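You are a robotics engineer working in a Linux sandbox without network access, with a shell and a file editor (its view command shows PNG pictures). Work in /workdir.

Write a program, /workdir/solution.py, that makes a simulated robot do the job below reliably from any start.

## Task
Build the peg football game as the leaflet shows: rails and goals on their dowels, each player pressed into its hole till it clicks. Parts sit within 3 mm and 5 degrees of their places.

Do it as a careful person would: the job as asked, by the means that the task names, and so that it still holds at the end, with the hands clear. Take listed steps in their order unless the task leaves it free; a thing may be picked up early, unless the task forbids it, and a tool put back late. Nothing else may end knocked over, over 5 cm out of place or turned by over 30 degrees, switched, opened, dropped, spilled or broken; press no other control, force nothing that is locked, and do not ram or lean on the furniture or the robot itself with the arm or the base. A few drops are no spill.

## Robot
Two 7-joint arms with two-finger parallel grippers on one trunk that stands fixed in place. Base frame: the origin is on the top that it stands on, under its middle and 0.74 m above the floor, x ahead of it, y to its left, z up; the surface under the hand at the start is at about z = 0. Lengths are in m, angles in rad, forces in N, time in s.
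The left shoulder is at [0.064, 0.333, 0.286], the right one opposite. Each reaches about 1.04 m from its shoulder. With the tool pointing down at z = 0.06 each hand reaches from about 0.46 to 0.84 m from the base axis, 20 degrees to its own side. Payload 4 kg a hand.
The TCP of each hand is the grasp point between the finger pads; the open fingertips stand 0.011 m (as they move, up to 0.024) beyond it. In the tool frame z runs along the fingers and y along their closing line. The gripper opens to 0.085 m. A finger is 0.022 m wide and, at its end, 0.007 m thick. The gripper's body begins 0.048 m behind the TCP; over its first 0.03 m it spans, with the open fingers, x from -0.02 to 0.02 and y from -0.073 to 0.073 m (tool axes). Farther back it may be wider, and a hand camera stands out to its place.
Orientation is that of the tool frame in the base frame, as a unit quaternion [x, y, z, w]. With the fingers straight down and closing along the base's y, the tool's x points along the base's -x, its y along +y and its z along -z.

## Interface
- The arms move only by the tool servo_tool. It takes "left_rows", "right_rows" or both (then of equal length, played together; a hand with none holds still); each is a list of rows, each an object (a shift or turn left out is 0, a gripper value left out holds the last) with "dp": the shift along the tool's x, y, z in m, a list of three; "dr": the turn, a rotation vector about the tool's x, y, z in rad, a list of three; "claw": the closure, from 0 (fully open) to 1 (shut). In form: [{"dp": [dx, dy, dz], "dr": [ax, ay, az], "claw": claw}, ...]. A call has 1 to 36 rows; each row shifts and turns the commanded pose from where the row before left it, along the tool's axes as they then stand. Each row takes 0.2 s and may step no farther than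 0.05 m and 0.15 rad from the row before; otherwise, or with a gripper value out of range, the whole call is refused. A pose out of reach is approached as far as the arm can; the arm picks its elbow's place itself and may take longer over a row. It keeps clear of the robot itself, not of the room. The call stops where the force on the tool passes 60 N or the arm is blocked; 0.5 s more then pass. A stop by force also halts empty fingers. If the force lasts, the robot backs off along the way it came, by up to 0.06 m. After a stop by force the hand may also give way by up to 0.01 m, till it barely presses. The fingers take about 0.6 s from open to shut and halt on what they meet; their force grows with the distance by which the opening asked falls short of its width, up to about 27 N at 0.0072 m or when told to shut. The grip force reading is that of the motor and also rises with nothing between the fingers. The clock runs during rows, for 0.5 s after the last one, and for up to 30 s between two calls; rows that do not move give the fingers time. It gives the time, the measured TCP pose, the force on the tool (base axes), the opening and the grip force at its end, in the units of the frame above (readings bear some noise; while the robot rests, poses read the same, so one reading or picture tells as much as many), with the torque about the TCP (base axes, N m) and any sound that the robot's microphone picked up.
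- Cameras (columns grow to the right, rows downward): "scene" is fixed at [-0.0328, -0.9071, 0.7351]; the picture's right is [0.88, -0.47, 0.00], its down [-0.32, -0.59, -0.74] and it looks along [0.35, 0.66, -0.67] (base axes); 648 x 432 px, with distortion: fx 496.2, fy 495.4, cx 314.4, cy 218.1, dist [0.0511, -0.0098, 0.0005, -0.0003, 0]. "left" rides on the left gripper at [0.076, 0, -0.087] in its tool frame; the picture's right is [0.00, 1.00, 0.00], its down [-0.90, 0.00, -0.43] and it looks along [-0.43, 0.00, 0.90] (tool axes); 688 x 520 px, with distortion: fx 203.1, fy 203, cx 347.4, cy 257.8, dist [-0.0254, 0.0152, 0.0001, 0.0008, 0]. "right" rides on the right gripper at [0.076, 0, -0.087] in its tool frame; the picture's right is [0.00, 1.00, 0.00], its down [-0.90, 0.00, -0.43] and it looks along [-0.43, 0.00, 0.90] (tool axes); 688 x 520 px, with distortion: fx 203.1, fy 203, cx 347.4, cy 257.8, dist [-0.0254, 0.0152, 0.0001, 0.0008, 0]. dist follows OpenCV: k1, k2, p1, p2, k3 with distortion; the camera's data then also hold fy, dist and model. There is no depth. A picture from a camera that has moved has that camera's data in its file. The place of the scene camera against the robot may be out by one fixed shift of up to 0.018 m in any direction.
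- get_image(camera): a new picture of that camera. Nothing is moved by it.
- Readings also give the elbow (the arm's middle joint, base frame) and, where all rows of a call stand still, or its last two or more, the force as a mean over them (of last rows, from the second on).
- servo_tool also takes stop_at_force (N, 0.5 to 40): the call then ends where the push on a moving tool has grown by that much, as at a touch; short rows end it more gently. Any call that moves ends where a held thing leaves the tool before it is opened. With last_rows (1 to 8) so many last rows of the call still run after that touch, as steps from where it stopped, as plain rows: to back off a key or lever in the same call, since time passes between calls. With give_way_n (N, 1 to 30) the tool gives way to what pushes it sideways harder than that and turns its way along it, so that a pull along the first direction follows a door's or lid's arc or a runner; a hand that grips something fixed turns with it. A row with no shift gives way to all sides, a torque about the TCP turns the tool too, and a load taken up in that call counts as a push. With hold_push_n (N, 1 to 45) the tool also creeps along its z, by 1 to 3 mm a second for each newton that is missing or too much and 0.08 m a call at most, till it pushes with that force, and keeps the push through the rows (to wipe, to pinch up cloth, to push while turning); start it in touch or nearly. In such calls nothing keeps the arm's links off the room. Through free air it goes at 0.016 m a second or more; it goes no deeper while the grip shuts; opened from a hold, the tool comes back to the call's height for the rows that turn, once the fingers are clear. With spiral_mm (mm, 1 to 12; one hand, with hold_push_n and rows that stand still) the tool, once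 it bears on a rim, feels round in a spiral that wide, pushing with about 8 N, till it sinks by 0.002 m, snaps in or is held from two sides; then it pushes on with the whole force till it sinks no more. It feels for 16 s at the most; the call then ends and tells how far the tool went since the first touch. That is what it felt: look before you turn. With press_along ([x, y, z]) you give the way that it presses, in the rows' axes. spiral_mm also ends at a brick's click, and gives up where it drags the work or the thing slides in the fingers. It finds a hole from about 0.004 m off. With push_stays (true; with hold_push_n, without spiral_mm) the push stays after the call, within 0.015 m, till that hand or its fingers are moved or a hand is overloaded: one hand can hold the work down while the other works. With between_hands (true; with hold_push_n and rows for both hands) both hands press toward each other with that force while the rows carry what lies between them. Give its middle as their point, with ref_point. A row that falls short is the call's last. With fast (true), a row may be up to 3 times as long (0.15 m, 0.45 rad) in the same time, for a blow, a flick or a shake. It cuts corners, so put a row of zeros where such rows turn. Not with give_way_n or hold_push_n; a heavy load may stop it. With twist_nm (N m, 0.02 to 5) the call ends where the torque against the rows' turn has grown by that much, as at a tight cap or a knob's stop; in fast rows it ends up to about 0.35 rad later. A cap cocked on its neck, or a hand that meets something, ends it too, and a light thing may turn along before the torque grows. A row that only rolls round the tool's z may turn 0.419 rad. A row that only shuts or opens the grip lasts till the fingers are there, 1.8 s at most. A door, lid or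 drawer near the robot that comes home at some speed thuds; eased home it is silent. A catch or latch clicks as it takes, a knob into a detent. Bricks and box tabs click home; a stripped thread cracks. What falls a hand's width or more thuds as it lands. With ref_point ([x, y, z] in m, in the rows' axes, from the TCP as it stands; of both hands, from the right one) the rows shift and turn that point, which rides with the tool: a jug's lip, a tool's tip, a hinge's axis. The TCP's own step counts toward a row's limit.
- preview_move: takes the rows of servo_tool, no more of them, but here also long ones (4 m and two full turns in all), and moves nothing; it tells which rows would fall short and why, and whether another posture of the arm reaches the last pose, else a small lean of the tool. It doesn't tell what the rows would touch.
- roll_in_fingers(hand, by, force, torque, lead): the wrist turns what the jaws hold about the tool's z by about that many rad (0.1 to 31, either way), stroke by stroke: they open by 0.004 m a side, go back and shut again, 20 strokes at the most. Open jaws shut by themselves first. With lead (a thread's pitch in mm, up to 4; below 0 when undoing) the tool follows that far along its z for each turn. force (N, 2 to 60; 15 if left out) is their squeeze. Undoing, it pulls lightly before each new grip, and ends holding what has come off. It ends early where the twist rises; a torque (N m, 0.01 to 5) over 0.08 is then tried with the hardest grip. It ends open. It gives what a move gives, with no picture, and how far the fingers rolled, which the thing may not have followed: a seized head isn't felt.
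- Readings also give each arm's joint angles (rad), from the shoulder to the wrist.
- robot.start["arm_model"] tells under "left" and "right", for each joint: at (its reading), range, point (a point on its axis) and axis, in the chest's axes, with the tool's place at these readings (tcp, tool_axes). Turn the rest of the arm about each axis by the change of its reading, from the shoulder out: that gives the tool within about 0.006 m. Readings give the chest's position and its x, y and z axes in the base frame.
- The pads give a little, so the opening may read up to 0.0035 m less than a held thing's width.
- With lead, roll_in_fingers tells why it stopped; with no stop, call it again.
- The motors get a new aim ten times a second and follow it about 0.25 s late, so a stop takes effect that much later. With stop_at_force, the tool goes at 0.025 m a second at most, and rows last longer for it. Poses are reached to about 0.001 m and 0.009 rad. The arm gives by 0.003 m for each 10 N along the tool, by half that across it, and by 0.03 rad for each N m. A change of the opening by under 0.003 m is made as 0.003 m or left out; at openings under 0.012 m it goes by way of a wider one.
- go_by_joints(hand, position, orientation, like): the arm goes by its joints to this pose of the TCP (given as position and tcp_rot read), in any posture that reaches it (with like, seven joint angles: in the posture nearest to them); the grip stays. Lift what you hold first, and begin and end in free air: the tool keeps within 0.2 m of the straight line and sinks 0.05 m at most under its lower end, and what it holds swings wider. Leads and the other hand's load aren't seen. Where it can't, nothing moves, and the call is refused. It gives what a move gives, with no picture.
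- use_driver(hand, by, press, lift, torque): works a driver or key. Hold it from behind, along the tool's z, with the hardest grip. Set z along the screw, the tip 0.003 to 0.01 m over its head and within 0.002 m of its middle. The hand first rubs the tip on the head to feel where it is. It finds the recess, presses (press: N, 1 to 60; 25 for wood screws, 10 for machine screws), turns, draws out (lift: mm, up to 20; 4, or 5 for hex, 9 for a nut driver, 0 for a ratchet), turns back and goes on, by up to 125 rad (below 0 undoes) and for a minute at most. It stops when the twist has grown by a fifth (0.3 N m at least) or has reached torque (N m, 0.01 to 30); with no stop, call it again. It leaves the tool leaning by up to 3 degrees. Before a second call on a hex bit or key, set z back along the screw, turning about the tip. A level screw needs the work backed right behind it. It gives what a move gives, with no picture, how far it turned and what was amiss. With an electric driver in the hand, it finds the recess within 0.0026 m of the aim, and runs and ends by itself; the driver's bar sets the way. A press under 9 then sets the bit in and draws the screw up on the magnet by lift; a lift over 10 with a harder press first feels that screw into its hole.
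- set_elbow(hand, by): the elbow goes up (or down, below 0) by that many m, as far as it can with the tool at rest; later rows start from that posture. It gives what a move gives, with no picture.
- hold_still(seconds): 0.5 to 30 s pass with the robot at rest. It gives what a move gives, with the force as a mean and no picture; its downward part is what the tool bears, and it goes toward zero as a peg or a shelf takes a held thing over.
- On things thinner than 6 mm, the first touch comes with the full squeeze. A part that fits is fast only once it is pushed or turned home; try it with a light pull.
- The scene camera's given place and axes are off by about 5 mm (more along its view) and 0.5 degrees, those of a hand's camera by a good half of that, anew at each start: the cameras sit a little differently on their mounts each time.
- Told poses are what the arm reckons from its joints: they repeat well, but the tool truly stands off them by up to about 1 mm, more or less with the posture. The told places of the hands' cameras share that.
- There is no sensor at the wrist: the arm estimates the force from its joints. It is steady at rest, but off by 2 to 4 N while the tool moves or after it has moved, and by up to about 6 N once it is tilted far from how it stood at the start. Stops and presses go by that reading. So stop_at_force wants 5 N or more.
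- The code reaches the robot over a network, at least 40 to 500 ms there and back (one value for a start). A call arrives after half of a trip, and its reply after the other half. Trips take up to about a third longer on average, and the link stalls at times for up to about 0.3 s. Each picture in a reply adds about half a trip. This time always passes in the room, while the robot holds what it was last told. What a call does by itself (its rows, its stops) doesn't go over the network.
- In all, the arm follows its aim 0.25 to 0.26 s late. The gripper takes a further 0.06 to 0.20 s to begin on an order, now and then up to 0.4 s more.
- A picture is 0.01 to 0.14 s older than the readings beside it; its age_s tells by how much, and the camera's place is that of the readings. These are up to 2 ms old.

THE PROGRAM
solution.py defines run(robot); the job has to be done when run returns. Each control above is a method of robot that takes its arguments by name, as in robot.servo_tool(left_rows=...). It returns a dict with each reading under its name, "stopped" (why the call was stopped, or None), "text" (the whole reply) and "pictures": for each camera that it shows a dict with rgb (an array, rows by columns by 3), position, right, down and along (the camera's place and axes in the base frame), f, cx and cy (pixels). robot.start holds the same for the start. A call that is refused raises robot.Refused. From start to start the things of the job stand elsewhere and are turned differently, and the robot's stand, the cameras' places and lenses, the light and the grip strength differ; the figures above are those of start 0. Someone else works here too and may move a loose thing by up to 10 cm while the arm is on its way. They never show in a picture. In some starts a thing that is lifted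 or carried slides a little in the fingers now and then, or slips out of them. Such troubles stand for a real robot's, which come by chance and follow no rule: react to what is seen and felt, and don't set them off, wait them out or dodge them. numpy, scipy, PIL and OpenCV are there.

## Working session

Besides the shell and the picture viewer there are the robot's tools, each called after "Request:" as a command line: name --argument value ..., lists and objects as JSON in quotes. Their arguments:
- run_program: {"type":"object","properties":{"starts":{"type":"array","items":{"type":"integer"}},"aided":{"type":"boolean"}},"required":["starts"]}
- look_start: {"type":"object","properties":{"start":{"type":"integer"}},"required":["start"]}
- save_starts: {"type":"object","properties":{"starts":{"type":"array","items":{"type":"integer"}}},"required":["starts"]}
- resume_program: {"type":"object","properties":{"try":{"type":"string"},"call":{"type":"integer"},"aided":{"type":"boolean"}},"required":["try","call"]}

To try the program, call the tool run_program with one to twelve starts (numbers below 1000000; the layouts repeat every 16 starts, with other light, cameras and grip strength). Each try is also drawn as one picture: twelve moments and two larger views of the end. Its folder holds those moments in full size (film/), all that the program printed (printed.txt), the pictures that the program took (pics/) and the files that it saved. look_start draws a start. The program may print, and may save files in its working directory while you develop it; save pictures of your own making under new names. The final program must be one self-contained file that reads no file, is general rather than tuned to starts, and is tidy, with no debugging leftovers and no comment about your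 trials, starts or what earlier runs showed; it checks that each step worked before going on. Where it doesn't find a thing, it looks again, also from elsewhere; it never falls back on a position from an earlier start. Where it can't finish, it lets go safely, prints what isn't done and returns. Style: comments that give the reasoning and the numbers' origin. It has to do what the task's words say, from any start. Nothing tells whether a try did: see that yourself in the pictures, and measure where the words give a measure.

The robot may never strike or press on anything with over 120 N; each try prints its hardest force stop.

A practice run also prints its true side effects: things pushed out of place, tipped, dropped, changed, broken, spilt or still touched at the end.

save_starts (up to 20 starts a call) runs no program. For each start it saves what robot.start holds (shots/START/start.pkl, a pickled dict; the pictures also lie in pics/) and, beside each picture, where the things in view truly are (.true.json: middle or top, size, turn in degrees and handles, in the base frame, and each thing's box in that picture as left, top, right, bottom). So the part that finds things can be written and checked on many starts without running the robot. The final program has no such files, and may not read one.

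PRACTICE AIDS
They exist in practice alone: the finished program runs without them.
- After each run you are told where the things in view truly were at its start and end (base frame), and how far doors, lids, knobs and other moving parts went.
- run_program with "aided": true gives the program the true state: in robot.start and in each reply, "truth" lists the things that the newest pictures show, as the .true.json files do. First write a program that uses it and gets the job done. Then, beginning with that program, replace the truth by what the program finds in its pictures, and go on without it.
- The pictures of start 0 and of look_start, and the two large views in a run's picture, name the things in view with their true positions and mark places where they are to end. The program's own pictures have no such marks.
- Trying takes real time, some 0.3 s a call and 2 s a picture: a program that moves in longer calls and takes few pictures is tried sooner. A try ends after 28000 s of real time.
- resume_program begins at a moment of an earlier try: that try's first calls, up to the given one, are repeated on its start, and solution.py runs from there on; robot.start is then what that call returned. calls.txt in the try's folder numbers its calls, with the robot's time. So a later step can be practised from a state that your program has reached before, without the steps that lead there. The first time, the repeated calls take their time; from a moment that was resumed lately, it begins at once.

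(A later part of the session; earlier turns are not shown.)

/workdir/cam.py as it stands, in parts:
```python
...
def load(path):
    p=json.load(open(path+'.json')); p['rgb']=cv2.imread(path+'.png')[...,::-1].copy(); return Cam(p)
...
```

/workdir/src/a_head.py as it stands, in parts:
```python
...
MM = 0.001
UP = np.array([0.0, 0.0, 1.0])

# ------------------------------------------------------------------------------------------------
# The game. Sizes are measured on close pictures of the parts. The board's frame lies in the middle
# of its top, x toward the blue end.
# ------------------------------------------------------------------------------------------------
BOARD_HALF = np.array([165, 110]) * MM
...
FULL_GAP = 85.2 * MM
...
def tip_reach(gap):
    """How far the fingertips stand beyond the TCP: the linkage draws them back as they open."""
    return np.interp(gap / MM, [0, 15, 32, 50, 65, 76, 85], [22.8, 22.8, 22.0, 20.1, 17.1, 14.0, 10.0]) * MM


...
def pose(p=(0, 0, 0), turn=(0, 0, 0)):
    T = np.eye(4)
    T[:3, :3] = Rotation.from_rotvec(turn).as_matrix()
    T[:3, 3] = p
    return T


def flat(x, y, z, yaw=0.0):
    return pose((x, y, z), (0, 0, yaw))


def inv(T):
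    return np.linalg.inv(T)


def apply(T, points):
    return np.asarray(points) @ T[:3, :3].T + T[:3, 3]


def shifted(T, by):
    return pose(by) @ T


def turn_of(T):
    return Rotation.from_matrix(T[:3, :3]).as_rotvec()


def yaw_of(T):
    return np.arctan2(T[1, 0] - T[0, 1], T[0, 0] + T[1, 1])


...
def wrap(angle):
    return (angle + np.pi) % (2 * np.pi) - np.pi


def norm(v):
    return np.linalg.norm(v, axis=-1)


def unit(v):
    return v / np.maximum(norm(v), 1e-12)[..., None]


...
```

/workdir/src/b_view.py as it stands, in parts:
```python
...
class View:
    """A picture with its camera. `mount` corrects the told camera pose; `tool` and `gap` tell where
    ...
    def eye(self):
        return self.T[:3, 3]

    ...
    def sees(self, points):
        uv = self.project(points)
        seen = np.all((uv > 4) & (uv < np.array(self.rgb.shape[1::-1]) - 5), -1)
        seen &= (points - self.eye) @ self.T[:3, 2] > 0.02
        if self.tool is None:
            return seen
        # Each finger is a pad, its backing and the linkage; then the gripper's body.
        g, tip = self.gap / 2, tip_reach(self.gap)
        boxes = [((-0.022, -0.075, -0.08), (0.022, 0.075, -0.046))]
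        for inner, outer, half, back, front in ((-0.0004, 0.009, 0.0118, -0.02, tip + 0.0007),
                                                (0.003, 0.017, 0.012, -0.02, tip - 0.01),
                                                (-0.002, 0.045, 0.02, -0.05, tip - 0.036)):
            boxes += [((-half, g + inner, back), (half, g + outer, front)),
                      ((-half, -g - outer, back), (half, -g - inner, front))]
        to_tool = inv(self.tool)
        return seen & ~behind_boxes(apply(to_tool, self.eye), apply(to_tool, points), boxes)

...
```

View /workdir/v/a.png

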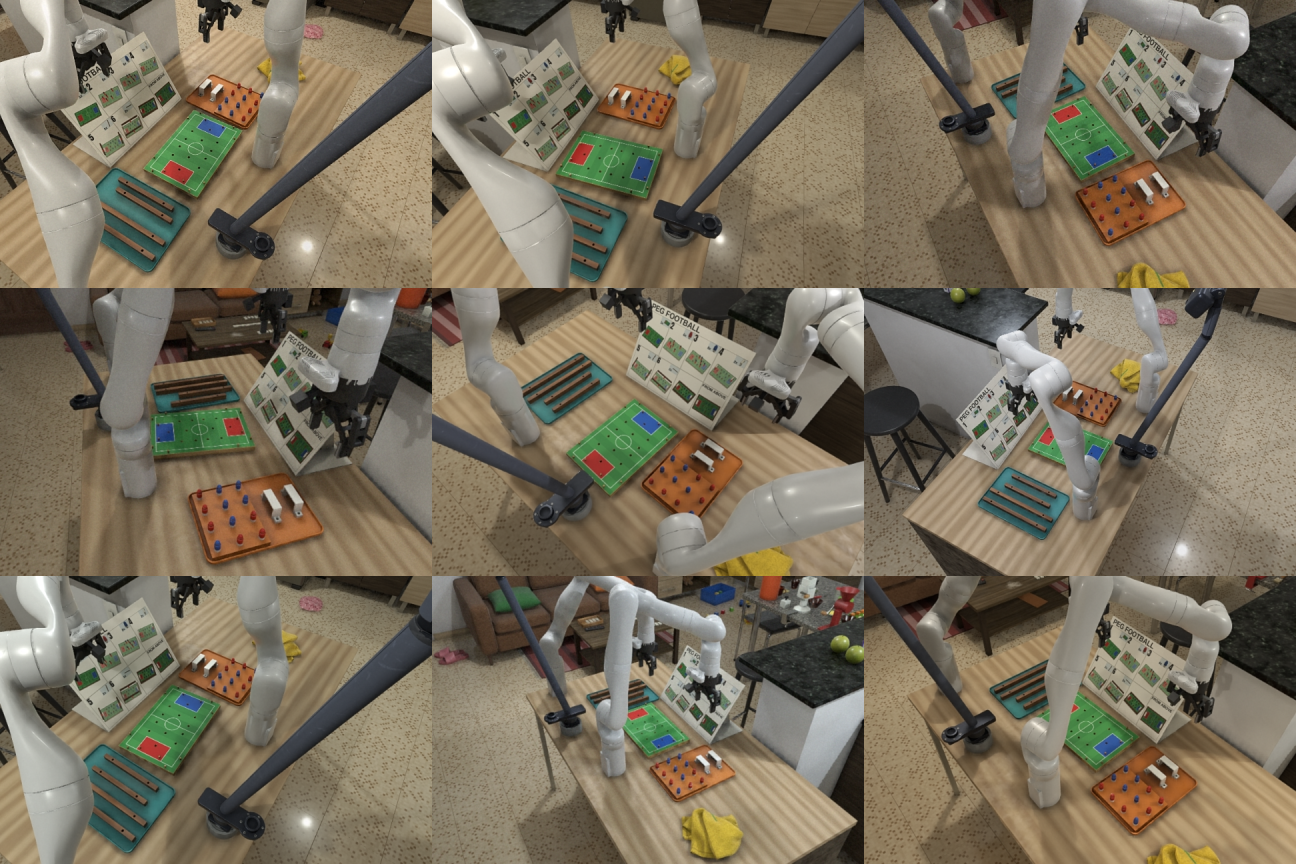

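```bash
cd /workdir && python3 - <<'E'
import re
p='src/a_head.py'; s=open(p).read()
s=s.replace('''

# ------------------------------------------------------------------------------------------------
# Poses are''','''

def hand_boxes(gap):
    """The hand as boxes (low and high corner, tool axes): the body, the camera, and each finger's
    pad, backing and linkage. The fingers' sizes are read off their outline in the hand's picture."""
    g, tip = gap / 2, tip_reach(gap)
    boxes = [((-0.022, -0.075, -0.08), (0.022, 0.075, -0.046))]
    for inner, outer, half, back, front in ((-0.0004, 0.009, 0.0118, -0.02, tip + 0.0007),
                                            (0.003, 0.017, 0.012, -0.02, tip - 0.01),
                                            (-0.002, 0.045, 0.02, -0.05, tip - 0.036)):
        boxes += [((-half, g + inner, back), (half, g + outer, front)),
                  ((-half, -g - outer, back), (half, -g - inner, front))]
    return np.array(boxes)


class Trouble(Exception):
    """A step did not work out; the caller looks again and starts it anew."""


# ------------------------------------------------------------------------------------------------
# Poses are''')
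s=s.replace('''def inv(T):''','''def hand_at(p, heading, lean=0.0):
    """The tool at p, pointing down, its camera toward `heading`; `lean` lowers the camera's side."""
    return flat(*p, heading) @ pose(turn=(0, lean, 0)) @ DOWN


def inv(T):''')
s=s.replace('UP = np.array([0.0, 0.0, 1.0])\n','UP = np.array([0.0, 0.0, 1.0])\nDOWN = np.diag([1.0, -1.0, -1.0, 1.0])             # turns a frame so that its z points down\n')
open(p,'w').write(s)
p='src/b_view.py'; s=open(p).read()
a=s.index('        # Each finger is a pad'); b=s.index('        to_tool = inv(self.tool)')
s=s[:a]+s[b:]
s=s.replace('apply(to_tool, points), boxes)','apply(to_tool, points), hand_boxes(self.gap))')
open(p,'w').write(s)
E
cat > src/e_arm.py <<'E'


# ------------------------------------------------------------------------------------------------
# One arm
# ------------------------------------------------------------------------------------------------
UPPER_ARM, FOREARM, WRIST_TO_TCP = 0.4208, 0.3143, 0.3095      # from the arm model's joint axes
CARRY_LEVEL = 0.125        # TCP height at which a held goal or peg passes 15 mm over a seated goal


def dot(a, b):
    return (a * b).sum(-1)


def angle_about(a, b, axis):
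    return np.arctan2(dot(np.cross(a, b), axis), dot(a, b))


def heading_and_tilt(tool):
    """Splits a tool's orientation into its camera's heading and its tilt from straight down."""
    heading = yaw_of(tool @ DOWN)
    return heading, turn_of(tool @ DOWN @ flat(0, 0, 0, -heading))


def rows_between(start, poses):
    rows = []
    for T in poses:
        step, start = inv(start) @ T, T
        rows.append({"dp": step[:3, 3].tolist(), "dr": turn_of(step).tolist()})
    return rows


class Arm:
    def __init__(self, robot, name):
        self.robot, self.name = robot, name
        model = robot.start["arm_model"][name]
        self.shoulder = np.append(model["point"][0][:2], model["point"][1][2]) + robot.start["chest position"]
        self.roll_sense = np.sign(np.dot(model["axis"][6], model["tool_axes"][2]))
        self.mount, self.calibrated = np.eye(4), False
        self.clicked = False
        self.read(robot.start)
        self.aim = self.tool        # rows are steps from the commanded pose, so it is tracked here

    def read(self, reply):
        self.tool = pose(reply[self.name + "_position"], Rotation.from_quat(reply[self.name + "_tcp_rot"]).as_rotvec())
        self.gap = reply[self.name + "_finger_gap"]
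        self.roll = self.roll_sense * reply[self.name + "_joint angles"][6]
        self.clicked |= any(sound in str(reply.get("heard")) for sound in ("snap", "click"))
        self.reply = reply  #DEV

    def view_of(self, picture):
        return View(picture, self.mount, self.tool, self.gap)

    def look(self):
        return self.view_of(self.robot.get_image(camera=self.name)["pictures"][self.name])

    # ---- what the arm can reach ----

    def posture(self, tools):
        """Shoulder-to-wrist distance and the three wrist angles for tool poses, with the elbow up."""
        y, z = tools[..., :3, 1], tools[..., :3, 2]
        out = tools[..., :3, 3] - WRIST_TO_TCP * z - self.shoulder
        span, ahead = norm(out), unit(out)
        side = unit(np.cross(UP, ahead))
        c = np.clip((UPPER_ARM ** 2 + span ** 2 - FOREARM ** 2) / (2 * UPPER_ARM * span), -1, 1)[..., None]
        forearm = unit(out - UPPER_ARM * (c * ahead + np.sqrt(1 - c * c) * np.cross(ahead, side)))
        hinge = unit(np.cross(forearm, z))
        return span, angle_about(side, hinge, forearm), angle_about(forearm, z, hinge), angle_about(hinge, -y, z)

    def strain(self, tools):
        """0 for easy poses, 1 near a limit and steeply more beyond it. The elbow's range allows a
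        span of 0.244 to 0.735 m; the wrist flips when straight, bends to 2.04 and rolls to 3.05."""
        span, twist, bend, roll = self.posture(tools)
        limits = ((span, 0.28, 0.255), (span, 0.68, 0.72), (bend, 0.3, 0.12), (bend, 1.8, 1.98),
                  (np.abs(twist), 1.1, 1.7), (np.abs(roll), 2.6, 2.92))
        return sum(np.maximum((value - easy) / (hard - easy), 0) ** 4 for value, easy, hard in limits)

    def raised(self, tool, level):
        """The pose lifted to a level, or higher where the wrist would come too near the shoulder."""
        tool = shifted(tool, max(level - tool[2, 3], 0) * UP)
        out = tool[:3, 3] - WRIST_TO_TCP * tool[:3, 2] - self.shoulder
        lack = 0.265 ** 2 - dot(out[:2], out[:2])
        return shifted(tool, max(np.sqrt(lack) - out[2], 0) * UP) if lack > 0 else tool

    def route(self, start, goal, roll, level=CARRY_LEVEL):
        """Poses that lead up to a level, across and down to the goal, and the wrist's roll there.
        The way bends round the arm's own foot, and the wrist turns the way its joint allows."""
        a, b = self.raised(start, level), self.raised(goal, level)
        (heading_a, tilt_a), (heading_b, tilt_b) = heading_and_tilt(a), heading_and_tilt(b)
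        out_a, out_b = a[:3, 3] - self.shoulder, b[:3, 3] - self.shoulder
        ways = []
        for turn in wrap(heading_b - heading_a) + 2 * np.pi * np.array([0, -1, 1]):
            count = int(max(norm(out_b - out_a) / 0.04, np.hypot(turn, norm(tilt_b - tilt_a)) / 0.135)) + 1
            way = []
            for t in np.arange(count + 1) / count:
                out = out_a + t * (out_b - out_a)
                least = min(0.27, (1 - t) * norm(out_a[:2]) + t * norm(out_b[:2]))
                out[:2] *= max(1, least / norm(out[:2]))
                tool = pose(self.shoulder + out, tilt_a + t * (tilt_b - tilt_a)) @ hand_at((0, 0, 0), heading_a + t * turn)
                way.append(self.raised(tool, level))
            rolls = np.unwrap(np.append(roll, self.posture(np.array(way))[3]))
            ways.append((abs(rolls[-1]), way, rolls[-1]))
        _, way, roll = min(ways, key=lambda w: w[0])
        return way + [goal], roll

    def can_follow(self, goals):
        """Asks the robot whether the routes through these poses are in reach and clear of itself."""
        poses, roll = [self.aim], self.roll
        for goal in goals:
            way, roll = self.route(poses[-1], goal, roll)
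            poses += way[:-2:4] + way[-2:]
        if len(poses) > 37:
            poses = [poses[i] for i in np.linspace(0, len(poses) - 1, 37).round().astype(int)]
        reply = self.robot.preview_move(**{self.name + "_rows": rows_between(self.aim, poses[1:])})
        note("preview", reply["text"][:300]) if "fall short" in reply["text"] else None  #DEV
        return "fall short" not in reply["text"]

    # ---- moving ----

    def play(self, poses, step=0.045, gap=None, **options):
        """Moves through the poses in rows of at most `step` and 0.14 rad. Returns why it stopped, if it did."""
        fine = [self.aim]
        for T in poses:
            start, move = fine[-1], inv(fine[-1]) @ T
            count = int(np.ceil(max(norm(move[:3, 3]) / step, norm(turn_of(move)) / 0.14) - 1e-6))
            fine += [start @ pose(t * move[:3, 3], t * turn_of(move)) for t in np.linspace(0, 1, count + 1)[1:]]
        rows = rows_between(self.aim, fine[1:]) or [{}]
        if gap is not None:
            rows[0]["claw"] = float(np.clip(1 - gap / FULL_GAP, 0, 1))
        for first in range(0, len(rows), 36):
            reply = self.robot.servo_tool(**{self.name + "_rows": rows[first:first + 36]}, **options)
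            self.read(reply)
            if reply["stopped"]:
                note("stopped", reply["stopped"][:200], reply.get("heard")) if "stop_at_force" not in options or "push" not in reply["stopped"] else None  #DEV
                self.aim = self.tool
                return reply["stopped"]
        self.aim = fine[-1]
        return None

    def go(self, poses, **options):
        """A move through free air, which has to arrive."""
        stopped = self.play(poses, **options)
        if stopped or norm(self.tool[:3, 3] - self.aim[:3, 3]) > 12 * MM:
            self.aim = self.tool
            raise Trouble(f"the {self.name} hand did not arrive: {stopped}")

    def travel(self, goal, level=CARRY_LEVEL, **options):
        self.go(self.route(self.aim, goal, self.roll, level)[0], **options)

    def rise(self, height, **options):
        self.go([shifted(self.aim, height * UP)], **options)

    def settle(self, goal, points, within=0.3 * MM):
        """Brings points that ride on the tool to where the goal has them. Each aim is met only to
        about 0.5 mm and 0.4 degrees, so what is left over is asked for again."""
        for _ in range(6):
            miss = (apply(goal, points) - apply(self.tool, points)) * (1, 1, 0.4)
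            if norm(miss).max() < within:
                break
            self.go([self.aim @ inv(self.tool) @ goal])
        note("settled", _, (norm(miss).max() / MM).round(2))  #DEV

    def set_gap(self, gap):
        self.play([], gap=gap)

    def push_down(self, distance, force, step=1.2 * MM):
        """Goes down till the push has grown by `force`; tells whether it did. At 6 mm/s the arm's
        lag of 0.25 s adds about 4 N."""
        return self.play([shifted(self.aim, -distance * UP)], step=step, stop_at_force=force) is not None

    def feel_for_hole(self):
        """Lets the robot spiral on the rim until the part sinks."""
        down = (self.tool[:3, :3].T @ -UP).tolist()
        self.read(self.robot.servo_tool(**{self.name + "_rows": [{}] * 3}, hold_push_n=14, spiral_mm=3, press_along=down))
        self.aim = self.tool
        note("spiral", self.reply["stopped"], self.reply.get("heard"))  #DEV

    def park(self):
        """Waits high on its own side, 35 degrees outward, where the other arm never has to go."""
        outward = 0.6 * np.sign(self.shoulder[1])
        spot = self.shoulder + (0.34 * np.cos(outward), 0.34 * np.sin(outward), -0.03)
        if norm(self.tool[:3, 3] - spot) > 0.02:
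            self.travel(hand_at(spot, outward), level=0.18)
E
cat > t_kin.py <<'E'
import glob,pickle
exec(''.join(open(f).read() for f in sorted(glob.glob('src/[a-e]_*.py'))))
np.set_printoptions(suppress=True,precision=2,linewidth=200)
L=pickle.load(open('runs/004_start0/log.pkl','rb'))
class R: start=L[0][2]
for h in ('right','left'):
  a=Arm(R,h); print(a.shoulder,a.roll_sense)
  for n,k,r in L[:(40 if h=='right' else 3)]:
    if 'right_position' in r:
        a.read(r); print(np.array(a.posture(a.tool)),np.array(r[h+'_joint angles']),a.roll,a.strain(a.tool).round(2))
E
python3 t_kin.py
```

```text
[ 0.06 -0.33  0.29] -1.0
[0.55 0.   1.25 2.68] [-0.04  0.45  0.65  1.51 -0.28  1.28 -2.42] 2.424 0.0
[0.55 0.   1.25 2.68] [-0.04  0.45  0.65  1.51 -0.28  1.28 -2.43] 2.426 0.0
[ 0.37 -0.01  0.9  -2.67] [ 1.68  0.34  1.54  2.17 -0.4   1.   -3.06] 3.065 0.0
[ 0.31  0.01  0.43 -2.69] [ 1.3   0.64  1.2   2.35 -0.93  0.78 -2.55] 2.55 0.01
[ 0.33  0.    0.59 -1.88] [ 1.44  1.06  1.82  2.29 -1.03  1.41 -3.06] 3.065 0.0
[ 0.32  0.01  0.51 -1.56] [ 1.23  1.59  2.23  2.33 -1.1   2.05 -3.06] 3.061 0.0
[ 0.31  0.01  0.51 -1.57] [ 1.23  1.58  2.23  2.33 -1.1   2.05 -3.06] 3.056 0.0
[ 0.31  0.01  0.51 -1.56] [ 1.22  1.58  2.23  2.33 -1.1   2.05 -3.06] 3.06 0.0
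[ 0.31  0.01  0.51 -1.55] [ 1.22  1.58  2.23  2.33 -1.09  2.05 -3.06] 3.063 0.0
[0.31 0.02 0.43 2.  ] [ 1.4   1.12  1.72  2.35 -1.15  1.36 -0.62] 0.618 0.0
[ 0.34 -0.01  0.7   0.47] [ 1.54  0.71  1.66  2.26 -0.81  1.11  0.58] -0.583 0.0
[ 0.34  0.    0.71 -1.12] [ 1.43  0.38  1.25  2.25 -0.5   0.83  1.73] -1.73 0.0
[ 0.31 -0.01  0.44 -2.67] [ 0.73  0.4   0.34  2.33 -0.29  0.46  2.99] -2.993 0.0
[ 0.31 -0.01  0.44 -2.66] [ 0.73  0.4   0.34  2.33 -0.29  0.46  2.99] -2.991 0.0
[ 0.31 -0.01  0.43 -2.66] [ 0.73  0.4   0.34  2.33 -0.29  0.46  2.99] -2.991 0.0
[ 0.31 -0.01  0.44 -2.67] [ 0.73  0.4   0.34  2.33 -0.29  0.46  2.99] -2.991 0.0
[ 0.31 -0.01  0.44 -2.67] [ 0.73  0.4   0.34  2.33 -0.29  0.46  2.99] -2.991 0.0
[ 0.31 -0.01  0.44 -2.67] [ 0.69  0.39  0.3   2.33 -0.25  0.45  2.95] -2.951 0.0
[ 0.31 -0.01  0.43 -2.66] [ 0.66  0.39  0.26  2.33 -0.22  0.45  2.92] -2.915 0.0
[ 0.31 -0.01  0.43 -2.66] [ 0.67  0.39  0.26  2.33 -0.22  0.45  2.91] -2.913 0.0
[ 0.31 -0.01  0.43 -2.66] [ 0.63  0.39  0.21  2.33 -0.17  0.44  2.87] -2.866 0.0
[ 0.31 -0.01  0.43 -2.66] [ 0.63  0.39  0.21  2.33 -0.17  0.44  2.87] -2.866 0.0
[ 0.31 -0.01  0.43 -2.66] [ 0.59  0.39  0.17  2.33 -0.14  0.44  2.83] -2.829 0.0
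[ 0.31 -0.01  0.43 -2.67] [ 0.56  0.39  0.13  2.33 -0.1   0.44  2.79] -2.793 0.0
[ 0.31 -0.01  0.43 -2.67] [ 0.53  0.39  0.09  2.33 -0.07  0.44  2.75] -2.754 0.0
[ 0.31 -0.01  0.43 -2.67] [ 0.53  0.39  0.09  2.33 -0.07  0.44  2.76] -2.756 0.0
[ 0.31 -0.01  0.44 -2.66] [ 0.53  0.39  0.09  2.32 -0.07  0.44  2.75] -2.754 0.0
[ 0.31 -0.01  0.44 -2.66] [ 0.54  0.39  0.09  2.32 -0.07  0.44  2.75] -2.749 0.0
[ 0.31 -0.01  0.44 -2.66] [ 0.54  0.39  0.09  2.32 -0.07  0.44  2.75] -2.747 0.0
[0.06 0.33 0.29] 1.0
[0.62 0.   1.52 2.25] [ 0.95  0.45  0.11  1.18 -0.04  1.52  2.29] 2.292 0.0
[ 0.45 -0.    1.26  2.72] [ 0.59  0.04  0.19  1.85 -0.01  1.26  2.74] 2.738 0.02
[0.45 0.   1.26 2.72] [ 0.6   0.04  0.19  1.84 -0.01  1.26  2.74] 2.737 0.02
```

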